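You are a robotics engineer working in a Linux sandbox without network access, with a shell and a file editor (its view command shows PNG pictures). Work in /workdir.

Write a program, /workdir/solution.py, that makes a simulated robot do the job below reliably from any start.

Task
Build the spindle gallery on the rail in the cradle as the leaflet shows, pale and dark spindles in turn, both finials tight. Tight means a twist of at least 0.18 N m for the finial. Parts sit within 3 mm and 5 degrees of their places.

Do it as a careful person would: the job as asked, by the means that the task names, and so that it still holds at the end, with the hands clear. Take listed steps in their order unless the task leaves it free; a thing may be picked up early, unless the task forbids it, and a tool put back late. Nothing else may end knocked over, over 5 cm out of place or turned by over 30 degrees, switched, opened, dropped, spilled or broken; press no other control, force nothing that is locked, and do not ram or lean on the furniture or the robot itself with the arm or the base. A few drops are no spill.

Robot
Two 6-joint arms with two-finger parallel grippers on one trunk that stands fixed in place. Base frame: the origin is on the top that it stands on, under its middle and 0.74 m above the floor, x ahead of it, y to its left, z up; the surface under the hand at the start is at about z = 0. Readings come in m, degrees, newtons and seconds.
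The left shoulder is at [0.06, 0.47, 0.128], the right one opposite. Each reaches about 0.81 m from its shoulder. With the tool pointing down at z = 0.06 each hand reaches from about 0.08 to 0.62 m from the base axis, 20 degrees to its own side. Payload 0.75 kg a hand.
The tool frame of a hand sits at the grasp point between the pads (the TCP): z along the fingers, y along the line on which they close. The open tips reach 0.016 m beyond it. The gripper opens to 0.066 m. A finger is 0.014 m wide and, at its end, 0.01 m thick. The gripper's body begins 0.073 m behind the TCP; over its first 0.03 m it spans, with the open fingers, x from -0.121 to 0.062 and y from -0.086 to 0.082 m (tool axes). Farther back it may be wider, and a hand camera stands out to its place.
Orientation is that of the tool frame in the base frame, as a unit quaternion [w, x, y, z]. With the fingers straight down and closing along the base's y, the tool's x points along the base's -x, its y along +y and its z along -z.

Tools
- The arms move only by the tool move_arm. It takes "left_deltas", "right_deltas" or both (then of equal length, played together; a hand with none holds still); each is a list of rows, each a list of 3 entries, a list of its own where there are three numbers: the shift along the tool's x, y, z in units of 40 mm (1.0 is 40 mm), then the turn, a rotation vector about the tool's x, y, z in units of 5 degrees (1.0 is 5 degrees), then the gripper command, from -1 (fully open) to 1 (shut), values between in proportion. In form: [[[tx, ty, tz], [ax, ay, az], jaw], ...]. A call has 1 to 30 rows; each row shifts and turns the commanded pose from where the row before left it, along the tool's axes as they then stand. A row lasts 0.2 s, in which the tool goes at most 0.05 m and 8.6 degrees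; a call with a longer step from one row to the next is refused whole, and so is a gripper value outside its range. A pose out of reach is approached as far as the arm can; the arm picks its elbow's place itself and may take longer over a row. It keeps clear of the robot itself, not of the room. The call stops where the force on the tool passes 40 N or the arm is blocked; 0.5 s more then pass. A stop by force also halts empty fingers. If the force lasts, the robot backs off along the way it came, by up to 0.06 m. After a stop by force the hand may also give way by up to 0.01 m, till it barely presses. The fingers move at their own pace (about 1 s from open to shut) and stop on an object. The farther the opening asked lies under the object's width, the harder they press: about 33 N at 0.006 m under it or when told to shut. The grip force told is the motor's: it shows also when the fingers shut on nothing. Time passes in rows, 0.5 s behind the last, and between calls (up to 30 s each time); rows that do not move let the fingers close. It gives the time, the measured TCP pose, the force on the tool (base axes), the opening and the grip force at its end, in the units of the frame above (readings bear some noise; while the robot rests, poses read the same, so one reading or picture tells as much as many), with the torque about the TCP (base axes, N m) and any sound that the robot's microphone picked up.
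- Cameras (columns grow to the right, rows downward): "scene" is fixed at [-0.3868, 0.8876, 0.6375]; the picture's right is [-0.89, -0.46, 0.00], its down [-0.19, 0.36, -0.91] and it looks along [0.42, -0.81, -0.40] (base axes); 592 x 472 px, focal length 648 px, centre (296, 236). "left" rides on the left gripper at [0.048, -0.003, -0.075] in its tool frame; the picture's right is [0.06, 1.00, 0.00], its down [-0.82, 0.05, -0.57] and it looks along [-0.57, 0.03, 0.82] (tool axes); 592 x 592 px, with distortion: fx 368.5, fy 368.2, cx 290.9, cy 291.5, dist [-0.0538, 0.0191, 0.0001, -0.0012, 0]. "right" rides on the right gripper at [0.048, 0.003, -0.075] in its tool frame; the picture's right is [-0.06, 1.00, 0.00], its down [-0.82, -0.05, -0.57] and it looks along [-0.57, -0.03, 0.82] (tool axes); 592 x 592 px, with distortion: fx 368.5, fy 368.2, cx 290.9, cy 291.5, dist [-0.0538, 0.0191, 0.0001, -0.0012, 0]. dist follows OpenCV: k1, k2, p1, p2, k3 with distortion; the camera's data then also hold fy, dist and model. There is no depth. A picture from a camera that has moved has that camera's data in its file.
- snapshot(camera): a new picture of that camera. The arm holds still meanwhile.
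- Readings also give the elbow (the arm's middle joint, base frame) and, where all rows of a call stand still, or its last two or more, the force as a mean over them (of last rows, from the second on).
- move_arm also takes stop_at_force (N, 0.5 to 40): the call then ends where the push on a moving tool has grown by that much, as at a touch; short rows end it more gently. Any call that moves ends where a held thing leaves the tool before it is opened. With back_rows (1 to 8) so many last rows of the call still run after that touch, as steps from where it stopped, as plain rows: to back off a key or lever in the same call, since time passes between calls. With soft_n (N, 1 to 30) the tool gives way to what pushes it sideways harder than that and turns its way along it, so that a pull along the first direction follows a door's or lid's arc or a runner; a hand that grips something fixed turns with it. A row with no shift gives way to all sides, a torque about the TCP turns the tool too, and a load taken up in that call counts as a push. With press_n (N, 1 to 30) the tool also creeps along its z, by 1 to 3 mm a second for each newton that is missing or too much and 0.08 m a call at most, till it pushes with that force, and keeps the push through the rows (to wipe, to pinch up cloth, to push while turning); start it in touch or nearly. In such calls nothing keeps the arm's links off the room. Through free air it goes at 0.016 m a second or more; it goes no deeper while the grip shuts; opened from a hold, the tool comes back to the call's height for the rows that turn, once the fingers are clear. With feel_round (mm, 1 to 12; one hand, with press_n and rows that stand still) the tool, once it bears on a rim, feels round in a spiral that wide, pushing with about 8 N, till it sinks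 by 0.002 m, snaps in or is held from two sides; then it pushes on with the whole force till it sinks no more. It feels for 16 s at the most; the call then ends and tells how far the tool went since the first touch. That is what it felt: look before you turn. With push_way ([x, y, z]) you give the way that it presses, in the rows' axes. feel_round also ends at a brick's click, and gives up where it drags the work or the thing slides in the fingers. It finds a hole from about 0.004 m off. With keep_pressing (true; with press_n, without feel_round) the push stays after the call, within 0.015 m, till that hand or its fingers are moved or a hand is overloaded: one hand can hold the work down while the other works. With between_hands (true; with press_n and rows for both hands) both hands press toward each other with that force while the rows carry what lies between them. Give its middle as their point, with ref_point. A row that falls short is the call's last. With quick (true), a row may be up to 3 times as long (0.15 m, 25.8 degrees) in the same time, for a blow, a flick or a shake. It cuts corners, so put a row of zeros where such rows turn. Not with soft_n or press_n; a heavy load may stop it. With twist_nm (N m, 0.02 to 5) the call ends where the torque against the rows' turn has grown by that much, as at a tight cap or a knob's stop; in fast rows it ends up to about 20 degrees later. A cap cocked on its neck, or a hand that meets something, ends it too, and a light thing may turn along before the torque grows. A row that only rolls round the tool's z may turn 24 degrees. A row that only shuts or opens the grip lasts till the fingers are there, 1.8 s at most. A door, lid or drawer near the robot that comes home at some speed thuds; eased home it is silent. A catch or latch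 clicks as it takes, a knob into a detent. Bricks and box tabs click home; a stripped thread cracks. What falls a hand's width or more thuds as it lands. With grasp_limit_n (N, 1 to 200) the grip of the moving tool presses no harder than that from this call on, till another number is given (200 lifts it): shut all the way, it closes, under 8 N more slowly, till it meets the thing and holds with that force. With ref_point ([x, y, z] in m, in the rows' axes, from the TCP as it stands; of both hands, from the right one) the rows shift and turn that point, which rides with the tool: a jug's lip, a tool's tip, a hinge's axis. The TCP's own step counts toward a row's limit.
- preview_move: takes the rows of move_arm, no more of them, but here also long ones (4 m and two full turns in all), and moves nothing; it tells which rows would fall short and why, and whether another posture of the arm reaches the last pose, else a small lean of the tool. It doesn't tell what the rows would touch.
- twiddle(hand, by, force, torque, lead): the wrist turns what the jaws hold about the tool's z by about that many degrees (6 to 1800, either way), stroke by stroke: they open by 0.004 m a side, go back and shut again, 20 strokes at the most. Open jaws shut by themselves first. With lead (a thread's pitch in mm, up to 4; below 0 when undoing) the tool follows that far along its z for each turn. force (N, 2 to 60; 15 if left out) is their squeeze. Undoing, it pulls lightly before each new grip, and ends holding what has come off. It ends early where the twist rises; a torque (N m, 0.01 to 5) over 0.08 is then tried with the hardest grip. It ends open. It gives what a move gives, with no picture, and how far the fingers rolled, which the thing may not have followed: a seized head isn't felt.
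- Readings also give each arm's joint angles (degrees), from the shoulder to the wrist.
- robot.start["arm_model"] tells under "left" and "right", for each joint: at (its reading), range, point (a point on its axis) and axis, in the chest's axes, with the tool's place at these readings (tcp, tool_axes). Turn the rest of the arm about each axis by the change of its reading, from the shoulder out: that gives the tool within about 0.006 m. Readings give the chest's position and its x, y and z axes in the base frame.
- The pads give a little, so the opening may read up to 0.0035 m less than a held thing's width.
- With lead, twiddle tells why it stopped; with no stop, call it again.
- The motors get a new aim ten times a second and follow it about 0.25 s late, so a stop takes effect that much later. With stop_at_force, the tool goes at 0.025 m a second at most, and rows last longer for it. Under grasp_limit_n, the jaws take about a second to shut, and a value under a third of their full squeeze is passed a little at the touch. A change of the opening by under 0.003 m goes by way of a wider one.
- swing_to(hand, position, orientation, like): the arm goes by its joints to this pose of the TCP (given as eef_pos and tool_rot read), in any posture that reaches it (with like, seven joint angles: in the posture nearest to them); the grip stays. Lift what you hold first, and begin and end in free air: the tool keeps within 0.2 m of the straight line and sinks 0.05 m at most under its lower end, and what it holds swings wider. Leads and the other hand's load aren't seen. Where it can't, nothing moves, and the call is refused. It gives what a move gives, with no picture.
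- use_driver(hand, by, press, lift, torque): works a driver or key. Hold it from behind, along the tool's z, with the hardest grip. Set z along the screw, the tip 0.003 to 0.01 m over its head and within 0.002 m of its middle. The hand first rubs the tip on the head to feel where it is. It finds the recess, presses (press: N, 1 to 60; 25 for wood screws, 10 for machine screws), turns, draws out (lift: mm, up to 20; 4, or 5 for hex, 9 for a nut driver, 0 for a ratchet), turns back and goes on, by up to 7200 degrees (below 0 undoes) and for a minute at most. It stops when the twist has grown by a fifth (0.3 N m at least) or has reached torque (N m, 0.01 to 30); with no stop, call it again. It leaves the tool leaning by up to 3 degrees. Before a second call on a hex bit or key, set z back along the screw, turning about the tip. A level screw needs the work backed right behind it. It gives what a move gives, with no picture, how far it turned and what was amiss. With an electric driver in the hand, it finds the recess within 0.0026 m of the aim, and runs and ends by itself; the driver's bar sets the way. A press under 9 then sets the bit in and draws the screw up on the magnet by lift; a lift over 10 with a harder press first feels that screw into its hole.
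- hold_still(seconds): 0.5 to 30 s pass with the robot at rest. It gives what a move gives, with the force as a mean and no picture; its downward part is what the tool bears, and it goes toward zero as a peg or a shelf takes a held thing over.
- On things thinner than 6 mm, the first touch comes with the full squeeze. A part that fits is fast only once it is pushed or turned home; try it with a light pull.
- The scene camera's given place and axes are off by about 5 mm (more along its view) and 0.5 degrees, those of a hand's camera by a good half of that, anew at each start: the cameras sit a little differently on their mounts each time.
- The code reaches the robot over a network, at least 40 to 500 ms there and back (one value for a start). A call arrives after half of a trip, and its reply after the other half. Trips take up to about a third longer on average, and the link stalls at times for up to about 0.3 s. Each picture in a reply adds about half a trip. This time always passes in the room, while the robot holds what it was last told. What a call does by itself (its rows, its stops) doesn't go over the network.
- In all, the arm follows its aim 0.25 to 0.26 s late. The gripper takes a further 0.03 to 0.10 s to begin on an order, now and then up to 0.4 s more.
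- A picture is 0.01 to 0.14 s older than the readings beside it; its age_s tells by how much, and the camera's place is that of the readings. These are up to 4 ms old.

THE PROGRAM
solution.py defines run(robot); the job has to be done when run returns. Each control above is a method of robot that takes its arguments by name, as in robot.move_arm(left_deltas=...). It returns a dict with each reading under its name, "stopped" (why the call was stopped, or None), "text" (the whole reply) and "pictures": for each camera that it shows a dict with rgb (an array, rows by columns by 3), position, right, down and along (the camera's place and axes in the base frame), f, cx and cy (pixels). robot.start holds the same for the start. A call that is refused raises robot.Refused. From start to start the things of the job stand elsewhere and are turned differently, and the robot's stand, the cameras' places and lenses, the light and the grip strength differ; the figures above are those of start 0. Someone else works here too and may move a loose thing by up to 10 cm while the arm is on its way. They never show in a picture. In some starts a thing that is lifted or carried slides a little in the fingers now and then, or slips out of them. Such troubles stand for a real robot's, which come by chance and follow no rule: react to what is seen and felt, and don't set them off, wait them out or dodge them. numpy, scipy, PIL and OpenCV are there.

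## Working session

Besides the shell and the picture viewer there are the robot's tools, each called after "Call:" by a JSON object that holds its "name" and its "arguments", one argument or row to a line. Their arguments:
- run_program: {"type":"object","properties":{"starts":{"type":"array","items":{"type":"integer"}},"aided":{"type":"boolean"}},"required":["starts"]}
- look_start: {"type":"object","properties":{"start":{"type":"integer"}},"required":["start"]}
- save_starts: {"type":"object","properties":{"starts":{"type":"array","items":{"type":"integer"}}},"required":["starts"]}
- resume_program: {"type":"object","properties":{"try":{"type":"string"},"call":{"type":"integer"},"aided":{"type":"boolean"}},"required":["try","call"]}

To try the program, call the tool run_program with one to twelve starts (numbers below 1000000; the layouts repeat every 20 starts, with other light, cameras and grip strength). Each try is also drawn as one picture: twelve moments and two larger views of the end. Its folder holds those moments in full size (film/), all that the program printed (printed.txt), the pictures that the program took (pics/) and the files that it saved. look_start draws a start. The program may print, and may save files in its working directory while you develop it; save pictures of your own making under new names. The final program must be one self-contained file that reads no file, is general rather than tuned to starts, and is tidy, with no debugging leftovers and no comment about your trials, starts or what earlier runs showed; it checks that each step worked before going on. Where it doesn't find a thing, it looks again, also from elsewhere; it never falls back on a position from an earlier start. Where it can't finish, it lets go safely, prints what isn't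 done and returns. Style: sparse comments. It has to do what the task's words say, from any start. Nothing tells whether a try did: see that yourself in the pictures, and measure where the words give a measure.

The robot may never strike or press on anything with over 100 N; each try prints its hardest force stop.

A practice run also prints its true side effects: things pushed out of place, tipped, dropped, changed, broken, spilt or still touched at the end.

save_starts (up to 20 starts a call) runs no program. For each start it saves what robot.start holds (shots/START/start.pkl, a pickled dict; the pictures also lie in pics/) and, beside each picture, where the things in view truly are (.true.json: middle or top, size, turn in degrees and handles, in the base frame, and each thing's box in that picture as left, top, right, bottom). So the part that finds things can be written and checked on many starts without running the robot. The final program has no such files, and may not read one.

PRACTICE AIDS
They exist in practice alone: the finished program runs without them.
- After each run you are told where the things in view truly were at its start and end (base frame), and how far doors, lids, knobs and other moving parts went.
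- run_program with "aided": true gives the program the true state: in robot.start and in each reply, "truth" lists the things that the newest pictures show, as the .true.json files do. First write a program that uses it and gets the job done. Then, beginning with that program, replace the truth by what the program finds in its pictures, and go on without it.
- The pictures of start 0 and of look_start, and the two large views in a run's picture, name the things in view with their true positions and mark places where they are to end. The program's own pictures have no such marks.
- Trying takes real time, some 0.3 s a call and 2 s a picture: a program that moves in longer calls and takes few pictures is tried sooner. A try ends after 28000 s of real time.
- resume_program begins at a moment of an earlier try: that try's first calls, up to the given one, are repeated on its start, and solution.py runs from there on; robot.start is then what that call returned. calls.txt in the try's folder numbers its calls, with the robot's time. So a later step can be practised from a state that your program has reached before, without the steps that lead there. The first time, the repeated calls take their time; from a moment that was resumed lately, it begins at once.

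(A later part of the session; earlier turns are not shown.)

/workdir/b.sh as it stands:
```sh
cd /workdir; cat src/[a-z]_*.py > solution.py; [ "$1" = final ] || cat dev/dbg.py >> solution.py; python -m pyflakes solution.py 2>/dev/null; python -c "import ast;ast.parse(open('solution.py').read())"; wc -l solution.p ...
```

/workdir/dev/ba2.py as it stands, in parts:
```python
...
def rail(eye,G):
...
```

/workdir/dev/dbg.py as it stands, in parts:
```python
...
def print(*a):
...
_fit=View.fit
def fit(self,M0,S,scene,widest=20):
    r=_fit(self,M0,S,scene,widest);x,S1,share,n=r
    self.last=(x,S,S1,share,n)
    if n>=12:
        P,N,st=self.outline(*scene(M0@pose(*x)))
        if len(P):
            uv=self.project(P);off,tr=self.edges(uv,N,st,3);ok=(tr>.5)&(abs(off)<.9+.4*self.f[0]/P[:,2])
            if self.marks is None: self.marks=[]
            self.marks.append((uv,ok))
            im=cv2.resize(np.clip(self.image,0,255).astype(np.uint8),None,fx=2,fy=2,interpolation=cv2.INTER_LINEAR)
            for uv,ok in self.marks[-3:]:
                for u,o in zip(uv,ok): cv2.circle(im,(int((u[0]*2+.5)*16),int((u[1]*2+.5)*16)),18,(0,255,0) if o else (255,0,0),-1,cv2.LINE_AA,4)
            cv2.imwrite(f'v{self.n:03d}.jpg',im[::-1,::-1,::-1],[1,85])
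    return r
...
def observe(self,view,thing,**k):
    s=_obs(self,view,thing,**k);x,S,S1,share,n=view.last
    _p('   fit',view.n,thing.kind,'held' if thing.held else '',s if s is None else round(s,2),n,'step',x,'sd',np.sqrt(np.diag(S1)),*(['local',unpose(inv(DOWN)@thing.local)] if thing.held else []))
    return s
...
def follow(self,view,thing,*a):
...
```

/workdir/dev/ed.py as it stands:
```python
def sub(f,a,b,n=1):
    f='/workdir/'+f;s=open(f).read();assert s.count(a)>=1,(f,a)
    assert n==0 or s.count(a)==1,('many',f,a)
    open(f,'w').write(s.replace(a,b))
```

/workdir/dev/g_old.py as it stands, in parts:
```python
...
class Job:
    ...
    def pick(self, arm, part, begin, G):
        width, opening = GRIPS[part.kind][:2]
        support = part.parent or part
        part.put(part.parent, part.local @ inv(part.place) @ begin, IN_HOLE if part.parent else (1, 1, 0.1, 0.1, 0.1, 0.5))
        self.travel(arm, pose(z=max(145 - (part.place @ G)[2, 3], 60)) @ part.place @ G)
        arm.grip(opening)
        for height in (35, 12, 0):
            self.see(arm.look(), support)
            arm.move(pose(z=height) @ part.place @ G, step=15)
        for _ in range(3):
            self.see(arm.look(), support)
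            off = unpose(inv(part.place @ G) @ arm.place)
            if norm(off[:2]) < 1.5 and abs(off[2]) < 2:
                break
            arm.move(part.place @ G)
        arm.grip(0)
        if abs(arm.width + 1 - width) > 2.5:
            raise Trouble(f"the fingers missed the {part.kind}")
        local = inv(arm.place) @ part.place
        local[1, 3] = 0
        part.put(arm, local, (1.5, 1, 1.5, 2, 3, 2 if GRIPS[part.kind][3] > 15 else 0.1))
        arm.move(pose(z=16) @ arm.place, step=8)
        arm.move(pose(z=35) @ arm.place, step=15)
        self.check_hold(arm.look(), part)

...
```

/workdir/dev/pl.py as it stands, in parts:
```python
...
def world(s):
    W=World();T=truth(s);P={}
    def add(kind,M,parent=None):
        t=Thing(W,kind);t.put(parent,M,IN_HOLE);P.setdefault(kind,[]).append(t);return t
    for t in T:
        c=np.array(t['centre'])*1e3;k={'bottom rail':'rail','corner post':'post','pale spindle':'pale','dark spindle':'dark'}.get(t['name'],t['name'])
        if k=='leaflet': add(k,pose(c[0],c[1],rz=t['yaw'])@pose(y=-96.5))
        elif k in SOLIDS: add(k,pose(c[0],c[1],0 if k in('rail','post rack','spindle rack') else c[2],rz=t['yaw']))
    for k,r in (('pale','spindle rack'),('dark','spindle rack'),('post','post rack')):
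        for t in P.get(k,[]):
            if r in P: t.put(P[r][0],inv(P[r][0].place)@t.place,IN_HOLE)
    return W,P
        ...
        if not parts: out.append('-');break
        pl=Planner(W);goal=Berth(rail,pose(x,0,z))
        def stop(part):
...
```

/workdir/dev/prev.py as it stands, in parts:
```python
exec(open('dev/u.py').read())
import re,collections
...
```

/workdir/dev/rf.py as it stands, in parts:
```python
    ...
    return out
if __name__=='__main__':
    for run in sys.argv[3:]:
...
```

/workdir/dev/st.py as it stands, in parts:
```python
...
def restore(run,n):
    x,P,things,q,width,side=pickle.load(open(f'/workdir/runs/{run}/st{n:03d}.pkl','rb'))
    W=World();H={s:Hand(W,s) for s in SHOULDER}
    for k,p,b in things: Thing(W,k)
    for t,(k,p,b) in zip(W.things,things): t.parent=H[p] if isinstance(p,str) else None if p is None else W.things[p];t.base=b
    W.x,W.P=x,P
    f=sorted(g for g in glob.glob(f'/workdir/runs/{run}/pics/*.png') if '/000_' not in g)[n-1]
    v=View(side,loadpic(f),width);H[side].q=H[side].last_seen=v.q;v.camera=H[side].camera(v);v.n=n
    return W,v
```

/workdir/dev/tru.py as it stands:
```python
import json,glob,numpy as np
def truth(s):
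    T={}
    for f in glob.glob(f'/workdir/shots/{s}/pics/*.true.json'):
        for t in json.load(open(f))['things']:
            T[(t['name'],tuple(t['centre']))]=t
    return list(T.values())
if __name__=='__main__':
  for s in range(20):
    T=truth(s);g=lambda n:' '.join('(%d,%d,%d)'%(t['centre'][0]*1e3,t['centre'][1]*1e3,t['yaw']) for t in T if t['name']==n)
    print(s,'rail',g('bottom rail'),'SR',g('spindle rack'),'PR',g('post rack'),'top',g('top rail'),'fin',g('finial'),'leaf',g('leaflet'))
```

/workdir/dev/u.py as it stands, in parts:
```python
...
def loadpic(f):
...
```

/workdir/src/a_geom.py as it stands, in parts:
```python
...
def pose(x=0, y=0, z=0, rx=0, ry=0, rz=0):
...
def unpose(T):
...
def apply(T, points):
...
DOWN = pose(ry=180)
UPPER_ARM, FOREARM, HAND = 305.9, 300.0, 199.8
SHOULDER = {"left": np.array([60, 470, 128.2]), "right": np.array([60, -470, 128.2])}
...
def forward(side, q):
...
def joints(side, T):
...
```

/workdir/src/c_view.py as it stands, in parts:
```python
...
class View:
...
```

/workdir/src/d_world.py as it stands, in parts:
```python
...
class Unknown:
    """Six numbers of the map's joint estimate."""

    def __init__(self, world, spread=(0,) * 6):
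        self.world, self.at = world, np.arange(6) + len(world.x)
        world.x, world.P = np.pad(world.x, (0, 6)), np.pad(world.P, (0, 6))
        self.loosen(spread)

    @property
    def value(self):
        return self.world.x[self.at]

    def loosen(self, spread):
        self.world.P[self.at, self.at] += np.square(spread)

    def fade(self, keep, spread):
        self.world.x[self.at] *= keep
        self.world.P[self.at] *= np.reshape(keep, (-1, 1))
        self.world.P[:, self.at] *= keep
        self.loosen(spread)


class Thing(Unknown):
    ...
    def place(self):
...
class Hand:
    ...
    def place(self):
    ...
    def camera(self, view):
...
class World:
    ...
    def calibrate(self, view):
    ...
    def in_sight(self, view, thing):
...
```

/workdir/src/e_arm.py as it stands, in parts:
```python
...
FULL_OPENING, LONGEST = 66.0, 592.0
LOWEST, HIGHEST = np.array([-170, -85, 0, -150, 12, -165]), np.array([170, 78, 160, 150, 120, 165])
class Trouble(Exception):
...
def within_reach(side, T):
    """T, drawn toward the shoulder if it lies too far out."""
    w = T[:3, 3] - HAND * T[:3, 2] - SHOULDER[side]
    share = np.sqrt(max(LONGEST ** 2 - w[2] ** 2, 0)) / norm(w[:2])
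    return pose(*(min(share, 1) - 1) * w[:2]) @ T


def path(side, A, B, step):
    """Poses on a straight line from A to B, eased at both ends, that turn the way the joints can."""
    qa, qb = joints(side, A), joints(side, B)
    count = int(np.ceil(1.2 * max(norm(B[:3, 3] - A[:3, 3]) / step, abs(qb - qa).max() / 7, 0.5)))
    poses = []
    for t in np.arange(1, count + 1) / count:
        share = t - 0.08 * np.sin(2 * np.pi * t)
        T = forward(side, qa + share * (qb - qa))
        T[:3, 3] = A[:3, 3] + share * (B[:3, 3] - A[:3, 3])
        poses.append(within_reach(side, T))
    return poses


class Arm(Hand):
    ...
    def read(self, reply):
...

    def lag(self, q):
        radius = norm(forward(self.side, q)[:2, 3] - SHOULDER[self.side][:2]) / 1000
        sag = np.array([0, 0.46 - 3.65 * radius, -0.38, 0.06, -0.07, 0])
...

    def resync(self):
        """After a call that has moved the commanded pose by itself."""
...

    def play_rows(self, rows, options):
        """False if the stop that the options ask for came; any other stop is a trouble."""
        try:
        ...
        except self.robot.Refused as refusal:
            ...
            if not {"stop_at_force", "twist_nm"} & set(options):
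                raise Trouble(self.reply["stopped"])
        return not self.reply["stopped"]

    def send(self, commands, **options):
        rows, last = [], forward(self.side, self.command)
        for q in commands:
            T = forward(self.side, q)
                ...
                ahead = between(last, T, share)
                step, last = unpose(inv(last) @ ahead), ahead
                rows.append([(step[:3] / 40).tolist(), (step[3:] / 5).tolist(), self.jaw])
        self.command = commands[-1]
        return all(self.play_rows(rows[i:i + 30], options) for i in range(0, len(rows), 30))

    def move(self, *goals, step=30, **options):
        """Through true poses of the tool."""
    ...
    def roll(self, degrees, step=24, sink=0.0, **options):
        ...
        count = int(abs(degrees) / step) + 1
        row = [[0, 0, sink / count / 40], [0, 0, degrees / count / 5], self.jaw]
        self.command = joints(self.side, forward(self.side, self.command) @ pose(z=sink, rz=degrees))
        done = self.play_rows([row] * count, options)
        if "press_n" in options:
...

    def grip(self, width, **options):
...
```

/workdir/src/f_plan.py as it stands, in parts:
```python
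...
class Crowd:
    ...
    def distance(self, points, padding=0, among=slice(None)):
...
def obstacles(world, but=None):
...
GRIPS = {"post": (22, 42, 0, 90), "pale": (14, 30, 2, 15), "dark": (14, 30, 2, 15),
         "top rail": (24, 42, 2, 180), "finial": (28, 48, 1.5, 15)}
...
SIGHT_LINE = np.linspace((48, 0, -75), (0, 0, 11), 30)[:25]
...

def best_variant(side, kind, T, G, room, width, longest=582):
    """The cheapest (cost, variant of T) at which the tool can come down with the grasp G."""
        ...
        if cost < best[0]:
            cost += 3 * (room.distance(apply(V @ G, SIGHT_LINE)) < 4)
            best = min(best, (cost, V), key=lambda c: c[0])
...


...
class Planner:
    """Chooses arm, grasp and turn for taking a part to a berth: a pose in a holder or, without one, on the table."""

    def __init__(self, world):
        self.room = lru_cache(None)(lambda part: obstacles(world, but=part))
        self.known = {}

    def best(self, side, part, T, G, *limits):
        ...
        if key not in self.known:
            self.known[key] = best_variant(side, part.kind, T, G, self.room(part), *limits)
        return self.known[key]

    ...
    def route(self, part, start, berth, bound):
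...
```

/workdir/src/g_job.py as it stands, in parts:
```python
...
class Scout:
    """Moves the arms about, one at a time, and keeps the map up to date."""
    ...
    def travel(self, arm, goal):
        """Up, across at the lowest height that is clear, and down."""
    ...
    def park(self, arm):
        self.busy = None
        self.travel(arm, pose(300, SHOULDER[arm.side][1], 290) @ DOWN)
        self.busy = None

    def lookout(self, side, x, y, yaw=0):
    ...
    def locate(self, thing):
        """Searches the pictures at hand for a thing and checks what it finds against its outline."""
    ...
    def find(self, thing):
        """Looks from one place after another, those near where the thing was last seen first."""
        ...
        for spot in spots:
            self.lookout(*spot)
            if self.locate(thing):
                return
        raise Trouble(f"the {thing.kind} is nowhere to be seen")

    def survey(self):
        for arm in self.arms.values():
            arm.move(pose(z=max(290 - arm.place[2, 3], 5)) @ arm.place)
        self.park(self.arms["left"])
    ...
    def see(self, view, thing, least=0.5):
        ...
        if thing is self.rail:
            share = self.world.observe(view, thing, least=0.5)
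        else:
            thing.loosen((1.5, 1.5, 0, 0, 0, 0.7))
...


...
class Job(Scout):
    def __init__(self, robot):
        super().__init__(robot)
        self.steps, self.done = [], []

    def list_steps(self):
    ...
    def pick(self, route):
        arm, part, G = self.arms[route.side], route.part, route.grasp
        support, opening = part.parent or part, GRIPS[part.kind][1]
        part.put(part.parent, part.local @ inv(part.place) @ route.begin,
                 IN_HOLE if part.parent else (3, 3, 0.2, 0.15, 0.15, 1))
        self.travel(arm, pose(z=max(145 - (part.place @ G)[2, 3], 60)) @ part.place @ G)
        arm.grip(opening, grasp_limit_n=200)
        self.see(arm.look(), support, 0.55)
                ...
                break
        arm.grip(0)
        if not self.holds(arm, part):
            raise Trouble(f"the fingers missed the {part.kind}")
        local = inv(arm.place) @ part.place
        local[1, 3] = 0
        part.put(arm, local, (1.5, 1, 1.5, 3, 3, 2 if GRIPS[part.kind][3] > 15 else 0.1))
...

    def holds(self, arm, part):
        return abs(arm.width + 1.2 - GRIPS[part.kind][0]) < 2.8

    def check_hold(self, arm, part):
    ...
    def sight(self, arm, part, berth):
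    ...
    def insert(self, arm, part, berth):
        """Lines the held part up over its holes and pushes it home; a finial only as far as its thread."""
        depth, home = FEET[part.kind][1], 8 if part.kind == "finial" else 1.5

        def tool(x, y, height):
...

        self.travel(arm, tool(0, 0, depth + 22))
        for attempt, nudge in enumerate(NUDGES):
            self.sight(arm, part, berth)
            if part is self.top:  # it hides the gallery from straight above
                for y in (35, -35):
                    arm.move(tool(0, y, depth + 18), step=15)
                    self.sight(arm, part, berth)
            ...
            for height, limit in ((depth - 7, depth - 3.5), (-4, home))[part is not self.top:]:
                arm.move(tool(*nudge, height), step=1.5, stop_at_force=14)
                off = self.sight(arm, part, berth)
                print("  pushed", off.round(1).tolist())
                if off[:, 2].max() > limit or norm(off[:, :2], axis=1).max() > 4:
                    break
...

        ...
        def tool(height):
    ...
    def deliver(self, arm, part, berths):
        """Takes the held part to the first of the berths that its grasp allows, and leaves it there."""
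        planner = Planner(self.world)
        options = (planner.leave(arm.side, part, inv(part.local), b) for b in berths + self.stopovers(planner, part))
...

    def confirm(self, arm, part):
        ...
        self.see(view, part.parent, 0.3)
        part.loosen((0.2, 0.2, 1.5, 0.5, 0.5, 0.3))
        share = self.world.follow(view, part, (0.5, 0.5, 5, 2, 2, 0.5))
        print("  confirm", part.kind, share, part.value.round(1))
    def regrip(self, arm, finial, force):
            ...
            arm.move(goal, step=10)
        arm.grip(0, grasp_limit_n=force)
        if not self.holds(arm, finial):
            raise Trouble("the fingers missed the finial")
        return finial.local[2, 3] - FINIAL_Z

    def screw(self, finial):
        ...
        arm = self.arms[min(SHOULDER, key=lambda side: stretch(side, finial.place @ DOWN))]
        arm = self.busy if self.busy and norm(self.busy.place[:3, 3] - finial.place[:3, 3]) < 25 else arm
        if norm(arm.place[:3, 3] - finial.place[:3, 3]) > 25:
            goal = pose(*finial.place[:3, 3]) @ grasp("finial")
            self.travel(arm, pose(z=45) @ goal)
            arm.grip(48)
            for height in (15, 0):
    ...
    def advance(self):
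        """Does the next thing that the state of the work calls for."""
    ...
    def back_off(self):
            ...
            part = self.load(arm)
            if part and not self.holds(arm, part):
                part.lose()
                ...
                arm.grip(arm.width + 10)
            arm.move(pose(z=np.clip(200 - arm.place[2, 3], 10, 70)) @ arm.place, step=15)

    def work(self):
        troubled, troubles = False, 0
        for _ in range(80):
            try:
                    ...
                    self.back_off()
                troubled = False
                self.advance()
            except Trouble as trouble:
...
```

```bash
cd /workdir && cat > dev/sv.py <<'E'
exec(open('dev/u.py').read())
class FakeArm(Hand):
    def __init__(self,robot,world,side): super().__init__(world,side)
Arm=FakeArm
def survey(run,n=8):
    S=Scout(None);fs=sorted(g for g in glob.glob(f'/workdir/runs/{run}/pics/*.png') if '/000_' not in g)[:n]
    for f in fs:
        side='left' if 'left' in f.split('/')[-1] else 'right'
        v=View(side,loadpic(f),66.2);h=S.arms[side];h.q=v.q;h.advance(v.q);v.camera=h.camera(v);S.world.calibrate(v);S.views.append(v)
    return S
if __name__=='__main__':
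  for run in sys.argv[1:]:
    S=survey(run);log=[]
    _o=World.observe
    def observe(self,v,t,**k):
        s=_o(self,v,t,**k);log.append('%s%d:%.2f'%(t.kind[0],S.views.index(v)+1,s or 0));return s
    World.observe=observe
    S.find=lambda t: None
    S.chart();World.observe=_o
    T=truth(int(run.split('start')[1])%20);out=[]
    for t in (S.rail,S.spindle_rack,S.post_rack,S.top,*S.finials):
        c=[np.array(x['centre'][:2])*1e3 for x in T if x['name']=={'rail':'bottom rail'}.get(t.kind,t.kind)]
        out.append('%s %s'%(t.kind[:6],'-' if not t.known else '?' if not c else min((t.place[:2,3]-x for x in c),key=norm).round()))
    print(run,' '.join(out),'|',' '.join(log),flush=True)
E
python - <<'E'
exec(open('dev/ed.py').read())
sub('src/g_job.py','''                self.lookout(*spot)
        if not (self.rail.known or self.locate(self.rail)):
            self.find(self.rail)
        for view in sorted(self.views, key=lambda v: -self.world.in_sight(v, self.rail)) * 2:
''','''                self.lookout(*spot)
        self.chart()

    def chart(self):
        if not (self.rail.known or self.locate(self.rail)):
            self.find(self.rail)
        for view in sorted(self.views, key=lambda v: -self.world.in_sight(v, self.rail)):
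''')
E
ls -d runs/*/ | tr '\n' ' '; R=$(ls -d runs/01[0-3]_* runs/009_* | xargs -n1 basename); python dev/sv.py $(echo "$R" | awk 'NR%2') > /tmp/r1 2>&1 & python dev/sv.py $(echo "$R" | awk 'NR%2==0') > /tmp/r2 2>&1; wait; cat /tmp/r1 /tmp/r2
```

```text
runs/002_start1/ runs/003_start0/ runs/004_start0/ runs/005_start0/ runs/006_start1/ runs/006_start2/ runs/006_start3/ runs/007_start22/ runs/007_start24/ runs/007_start26/ runs/007_start27/ runs/007_start29/ runs/007_start30/ runs/007_start31/ runs/007_start32/ runs/007_start34/ runs/007_start35/ runs/007_start37/ runs/007_start39/ runs/008_start1/ runs/009_start0/ runs/009_start1/ runs/010_start0/ runs/010_start1/ runs/010_start7/ runs/010_start8/ runs/011_start0/ runs/012_start0/ runs/012_start1/ runs/012_start7/ runs/012_start8/ runs/013_start40/ runs/013_start41/ runs/013_start42/ runs/013_start43/ runs/013_start45/ runs/013_start46/ runs/013_start47/ runs/013_start54/ runs/014_start5/ runs/015_start5/ 009_start0 rail [-2. -1.] spindl [4. 2.] post r [-8.  1.] top ra [-5.  1.] finial [-5.  3.] finial [-7.  3.] | r4:0.98 r4:0.98 r3:0.88 r8:0.99 r2:0.91 r7:0.81 r1:1.00 p4:0.93 s8:0.69 t3:1.00 f4:0.96 f1:1.00
010_start0 rail [-2. -1.] spindl [4. 1.] post r [-8.  1.] top ra [-5.  1.] finial [-5.  4.] finial [-6.  3.] | r4:0.98 r4:0.98 r3:0.88 r8:0.99 r2:0.88 r7:0.78 r1:1.00 p4:0.92 s8:0.68 t3:1.00 f4:0.96 f1:1.00
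010_start7 rail [ 4. -2.] spindl [ 0. -5.] post r [ 5. -2.] top ra [-1. -6.] finial [-145.   51.] finial [ 4. -2.] | r7:0.19 r8:0.20 r7:0.12 r3:0.84 r4:1.00 r8:1.00 r3:0.87 r7:0.84 r6:0.95 r2:0.98 p4:0.97 s7:0.97 t7:1.00 f4:0.97 f2:0.96
Traceback (most recent call last):
  File "/workdir/dev/sv.py", line 19, in <module>
    S.chart();World.observe=_o
    ~~~~~~~^^
  File "/workdir/src/g_job.py", line 114, in chart
    for view in sorted(self.views, key=lambda v: -self.world.in_sight(v, self.rail)):
                ~~~~~~^^^^^^^^^^^^^^^^^^^^^^^^^^^^^^^^^^^^^^^^^^^^^^^^^^^^^^^^^^^^^^
  File "/workdir/src/g_job.py", line 114, in <lambda>
    for view in sorted(self.views, key=lambda v: -self.world.in_sight(v, self.rail)):
                                                  ~~~~~~~~~~~~~~~~~~~^^^^^^^^^^^^^^
  File "/workdir/src/d_world.py", line 190, in in_sight
    M = inv(self.hands[view.side].camera(view)) @ thing.place
                                                  ^^^^^^^^^^^
  File "/workdir/src/d_world.py", line 63, in place
    return self.parent.place @ self.local if self.parent else self.local
                                                              ^^^^^^^^^^
  File "/workdir/src/d_world.py", line 59, in local
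    return self.base @ pose(*self.value)
           ~~~~~~~~~~^~~~~~~~~~~~~~~~~~~
ValueError: matmul: Input operand 0 does not have enough dimensions (has 0, gufunc core with signature (n?,k),(k,m?)->(n?,m?) requires 1)
009_start1 rail [-5.  0.] spindl [-5.  1.] post r [-6.  1.] top ra [-7.  1.] finial [-6.  2.] finial [-5.  1.] | r4:0.99 r4:0.99 r3:0.86 r8:0.98 r2:0.81 r1:1.00 r7:0.81 p2:0.93 s8:0.83 t3:1.00 f2:0.94 f2:0.96
010_start1 rail [-5.  1.] spindl [-4.  1.] post r [-6.  2.] top ra [-8.  1.] finial [-6.  2.] finial [-7.  1.] | r4:0.21 r3:0.88 r4:0.99 r3:0.87 r8:0.98 r2:0.85 r1:1.00 r7:0.81 p2:0.94 s8:0.80 t3:1.00 f2:0.94 f3:1.00
010_start8 rail [ 0. -3.] spindl [ 6. -2.] post r [-1. -4.] top ra [ 1. -5.] finial [-1. -6.] finial [-456.   86.] | r4:0.99 r4:1.00 r3:0.79 r8:0.99 r7:0.84 r2:0.94 p4:0.84 s7:0.84 t3:1.00 f3:0.95 f1:1.00
012_start0 rail [-2. -1.] spindl [4. 2.] post r [-8.  1.] top ra [-4.  1.] finial [-6.  4.] finial [-3.  4.] | r4:0.99 r4:0.99 r3:0.88 r8:0.99 r2:0.90 r7:0.80 r1:1.00 p4:0.94 s8:0.68 t3:1.00 f1:1.00 f1:0.98
012_start7 rail [ 4. -1.] spindl [-1. -4.] post r [ 6. -1.] top ra [-1. -5.] finial [ 5. -2.] finial [-144.   49.] | r7:0.19 r8:0.27 r7:0.12 r8:1.00 r7:0.83 r8:1.00 r4:1.00 r3:0.86 r6:0.92 r2:0.98 p4:0.95 s7:0.97 t7:1.00 f2:0.95 f4:0.98
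013_start40 rail [-2. -1.] spindl [4. 1.] post r [-7.  0.] top ra [-4. -1.] finial [-5.  2.] finial [-5.  2.] | r4:0.98 r4:0.98 r3:0.93 r8:0.98 r2:0.93 r1:1.00 r7:0.85 p4:0.96 s8:0.68 t3:1.00 f4:0.98 f1:1.00
013_start42 rail [ 4. -0.] spindl [2. 1.] post r [4. 0.] top ra [3. 2.] finial [ 3. -1.] finial [4. 1.] | r3:0.99 r3:0.99 r2:1.00 r4:1.00 r7:0.99 r1:1.00 p2:0.93 s6:0.87 t4:1.00 f4:0.90 f2:1.00
013_start45 rail [-2.  2.] spindl [-8.  1.] post r [2. 2.] top ra [-0.  4.] finial [-1.  1.] finial [ 0. -0.] | r3:0.99 r3:0.99 r2:1.00 r4:1.00 r7:0.99 r1:1.00 p2:0.88 s7:1.00 t1:0.99 f4:0.89 f4:0.91
013_start47 rail [ 4. -1.] spindl [ 0. -2.] post r [ 7. -1.] top ra [ 1. -3.] finial [-142.   51.] finial [ 6. -2.] | r7:0.20 r8:0.24 r7:0.12 r8:0.18 r4:1.00 r4:1.00 r8:1.00 r3:0.83 r7:0.87 r2:0.98 r6:0.96 p4:0.92 s7:0.96 t7:1.00 f4:0.98 f2:0.95
```

```bash
cd /workdir && python - <<'E'
exec(open('dev/ed.py').read())
sub('src/e_arm.py','''    """T, drawn toward the shoulder if it lies too far out."""
    w = T[:3, 3] - HAND * T[:3, 2] - SHOULDER[side]
    share = np.sqrt(max(LONGEST ** 2 - w[2] ** 2, 0)) / norm(w[:2])
    return pose(*(min(share, 1) - 1) * w[:2]) @ T
''','''    """T, drawn toward the shoulder if it lies too far out, and turned if it lies beyond a joint's end."""
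    wanted = T[:3, 3]
    for _ in range(6):
        T = pose(*wanted - T[:3, 3]) @ T
        w = wanted - HAND * T[:3, 2] - SHOULDER[side]
        share = np.sqrt(max(LONGEST ** 2 - w[2] ** 2, 0)) / norm(w[:2])
        q = joints(side, pose(*(min(share, 1) - 1) * w[:2]) @ T)
        T = forward(side, np.clip(q, LOWEST - 2, HIGHEST + 2))
        if ((q > LOWEST - 2.1) & (q < HIGHEST + 2.1)).all():
            break
    return T
''')
sub('src/e_arm.py','''                raise Trouble(self.reply["stopped"])
        return not self.reply["stopped"]
''','''                raise Trouble(self.reply["stopped"])
        elif "out of reach" in self.reply["text"]:
            self.resync()
            raise Trouble(f"the {self.side} hand fell short")
        return not self.reply["stopped"]
''')
sub('src/e_arm.py','''                step, last = unpose(inv(last) @ ahead), ahead
                rows.append([(step[:3] / 40).tolist(), (step[3:] / 5).tolist(), self.jaw])
''','''                rows.append(self.row(inv(last) @ ahead))
                last = ahead
''')
sub('src/e_arm.py','''    def play_rows(self''','''    def row(self, step):
        step = unpose(step)
        return [(step[:3] / 40).tolist(), (step[3:] / 5).tolist(), self.jaw]

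    def can_reach(self, T):
        """Asks the robot whether the hand could come down to T, and a little further, without meeting its body."""
        inward = SHOULDER[self.side][:2] - T[:2, 3]
        if norm(inward) > 250:
            return True
        T = pose(*6 * inward / norm(inward), -8) @ T
        stations = [joints(self.side, S) - self.error for S in (rest_pose(self.side), pose(z=200) @ T, T)]
        poses = [forward(self.side, q) for a, b in zip([self.command] + stations, stations) for q in np.linspace(a, b, 4)]
        rows = [self.row(inv(A) @ B) for A, B in zip(poses, poses[1:])]
        try:
            text = self.robot.preview_move(**{self.side + "_deltas": rows})["text"]
        except self.robot.Refused:
            return True
        return f" {len(rows)} (" not in text

    def play_rows(self''')
sub('src/e_arm.py','''        row = [[0, 0, sink / count / 40], [0, 0, degrees / count / 5], self.jaw]
''','')
sub('src/e_arm.py','''self.play_rows([row] * count, options)''','''self.play_rows([self.row(pose(z=sink / count, rz=degrees / count))] * count, options)''')
sub('src/e_arm.py','''def path(side''','''def rest_pose(side):
    return pose(300, SHOULDER[side][1], 290) @ DOWN


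def path(side''')
sub('src/g_job.py','pose(300, SHOULDER[arm.side][1], 290) @ DOWN','rest_pose(arm.side)')
sub('src/f_plan.py','def best_variant(side, kind, T, G, room, width, longest=582):','def best_variant(side, kind, T, G, room, penalty, width, longest=582):')
sub('src/f_plan.py','''(room.distance(apply(V @ G, SIGHT_LINE)) < 4)''','''(room.distance(apply(V @ G, SIGHT_LINE)) < 4) + penalty(side, V @ G)''')
sub('src/f_plan.py','''    def __init__(self, world):
        self.room = lru_cache(None)(lambda part: obstacles(world, but=part))
        self.known = {}''','''    def __init__(self, world, penalty):
        self.room = lru_cache(None)(lambda part: obstacles(world, but=part))
        self.penalty, self.known = penalty, {}''')
sub('src/f_plan.py','self.room(part), *limits)','self.room(part), self.penalty, *limits)')
sub('dev/pl.py','Planner(W)','Planner(W,lambda *a:0)')
sub('src/g_job.py','Planner(self.world)','Planner(self.world, self.penalty)',0)
sub('src/g_job.py','''        self.steps, self.done = [], []
''','''        self.steps, self.done, self.aim, self.shunned = [], [], None, []

    def penalty(self, side, T):
        """What speaks against a pose of the tool: the robot's own body, or trouble that came there before."""
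        offs = [unpose(inv(S) @ T) for other, S in self.shunned if other == side]
        return 4 * sum(norm(off[:3]) < 15 and norm(off[3:]) < 12 for off in offs) if self.arms[side].can_reach(T) else np.inf
''')
sub('src/g_job.py','''        support, opening = part.parent or part, GRIPS[part.kind][1]
''','''        support, opening, self.aim = part.parent or part, GRIPS[part.kind][1], (arm.side, route.begin @ G)
''')
sub('src/g_job.py','''                break
        arm.grip(0)
        if not self.holds(arm, part):
            raise Trouble(f"the fingers missed the {part.kind}")
''','''                break
        if norm(off[:3]) > 5:
            raise Trouble(f"the hand does not get to the {part.kind}")
        self.close_on(arm, part)
''')
sub('src/g_job.py','''    def holds(self, arm, part):
        return abs(arm.width + 1.2 - GRIPS[part.kind][0]) < 2.8
''','''    def close_on(self, arm, part, force=200):
        arm.grip(0, grasp_limit_n=force)
        if abs(arm.width + 1.2 - GRIPS[part.kind][0]) > 2.8:
            raise Trouble(f"the fingers missed the {part.kind}")
''')
sub('src/g_job.py','''        arm.grip(0, grasp_limit_n=force)
        if not self.holds(arm, finial):
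            raise Trouble("the fingers missed the finial")
''','''        self.close_on(arm, finial, force)
''')
sub('src/g_job.py','''        if not self.holds(arm, part):
            raise Trouble(f"the {part.kind} has slipped out")''','''        if arm.empty:
            raise Trouble(f"the {part.kind} has slipped out")''')
sub('src/g_job.py','if part and not self.holds(arm, part):','if part and arm.empty:')
sub('src/e_arm.py','''    def lag(self, q):''','''    @property
    def empty(self):
        return self.width < 3.5

    def lag(self, q):''')
sub('src/g_job.py','arm.grip(opening, grasp_limit_n=200)','arm.grip(opening)')
sub('src/g_job.py','''            share = self.world.observe(view, thing, least=0.5)
        else:''','''            for doubt in (0, 1):
                self.arms[view.side].bias.loosen(doubt * np.array([0.3, 0.5, 0.5, 1.5, 1.5, 1.5]))
                share = self.world.observe(view, thing, least=0.55)
                if share is None or share >= 0.55:
                    return
            raise Trouble("the rail is not where it was expected")
        else:''')
sub('src/g_job.py','''        self.travel(arm, tool(0, 0, depth + 22))
''','''        self.aim = arm.side, tool(0, 0, 0)
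        self.travel(arm, tool(0, 0, depth + 22))
''')
sub('src/g_job.py','''                arm.move(tool(*nudge, height), step=1.5, stop_at_force=14)
                off = self.sight(arm, part, berth)
                print("  pushed", off.round(1).tolist())
                if off''','''                for _ in range(3):  # the joints' friction can end a guarded move early
                    arrived = arm.move(tool(*nudge, height), step=1.5, stop_at_force=14)
                    off = self.sight(arm, part, berth)
                    print("  pushed", off.round(1).tolist(), arrived)
                    if arrived or off[:, 2].max() < limit - 0.7 or abs(off[:, 2].max() - depth) < 2:
                        break
                if off''')
sub('src/g_job.py','8 if part.kind == "finial" else 1.5','8 if part.kind == "finial" else 2')
sub('src/g_job.py','''        if part is self.top:
            arm.move(pose(z=10) @ arm.place @ pose(y=40), step=15)
        view''','''        view''')
sub('src/g_job.py','''        part.loosen((0.2, 0.2, 1.5, 0.5, 0.5, 0.3))
        share = self.world.follow(view, part, (0.5, 0.5, 5, 2, 2, 0.5))''','''        part.loosen((0.2, 0.2, 1.5, 0.2, 0.3, 0.1))
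        share = self.world.follow(view, part, (0.4, 0.4, 5, 0.4, 1, 0.2))''')
sub('src/g_job.py','''        arm = self.busy
        if arm:
''','''        arm = self.busy
        if self.aim:
            self.shunned.append(self.aim)
        if arm:
''')
sub('src/g_job.py','''                troubled = False
                self.advance()''','''                troubled, self.aim = False, None
                self.advance()''')
sub('src/g_job.py','''            arm.move(pose(z=np.clip(200 - arm.place[2, 3], 10, 70)) @ arm.place, step=15)
''','''            arm.move(pose(z=np.clip(200 - arm.place[2, 3], 10, 70)) @ arm.place, step=15)
            if self.rail.known:
                x, y = self.rail.place[:2, 3]
                self.lookout(arm.side, x - 30, y + np.sign(SHOULDER[arm.side][1]) * 110)
''')
sub('dev/dbg.py','r=_fit(self,M0,S,scene,widest);x,S1,share,n=r','r=_fit(self,M0,S,scene,widest);x,S1,share,n=r.step,r.spread,(r.share,r.lengthwise),r.count')
sub('dev/dbg.py',"s if s is None else round(s,2),n,","s if s is None else round(s,2),np.array(share),n,")
E
sh b.sh
```

```text
1484 solution.py
```

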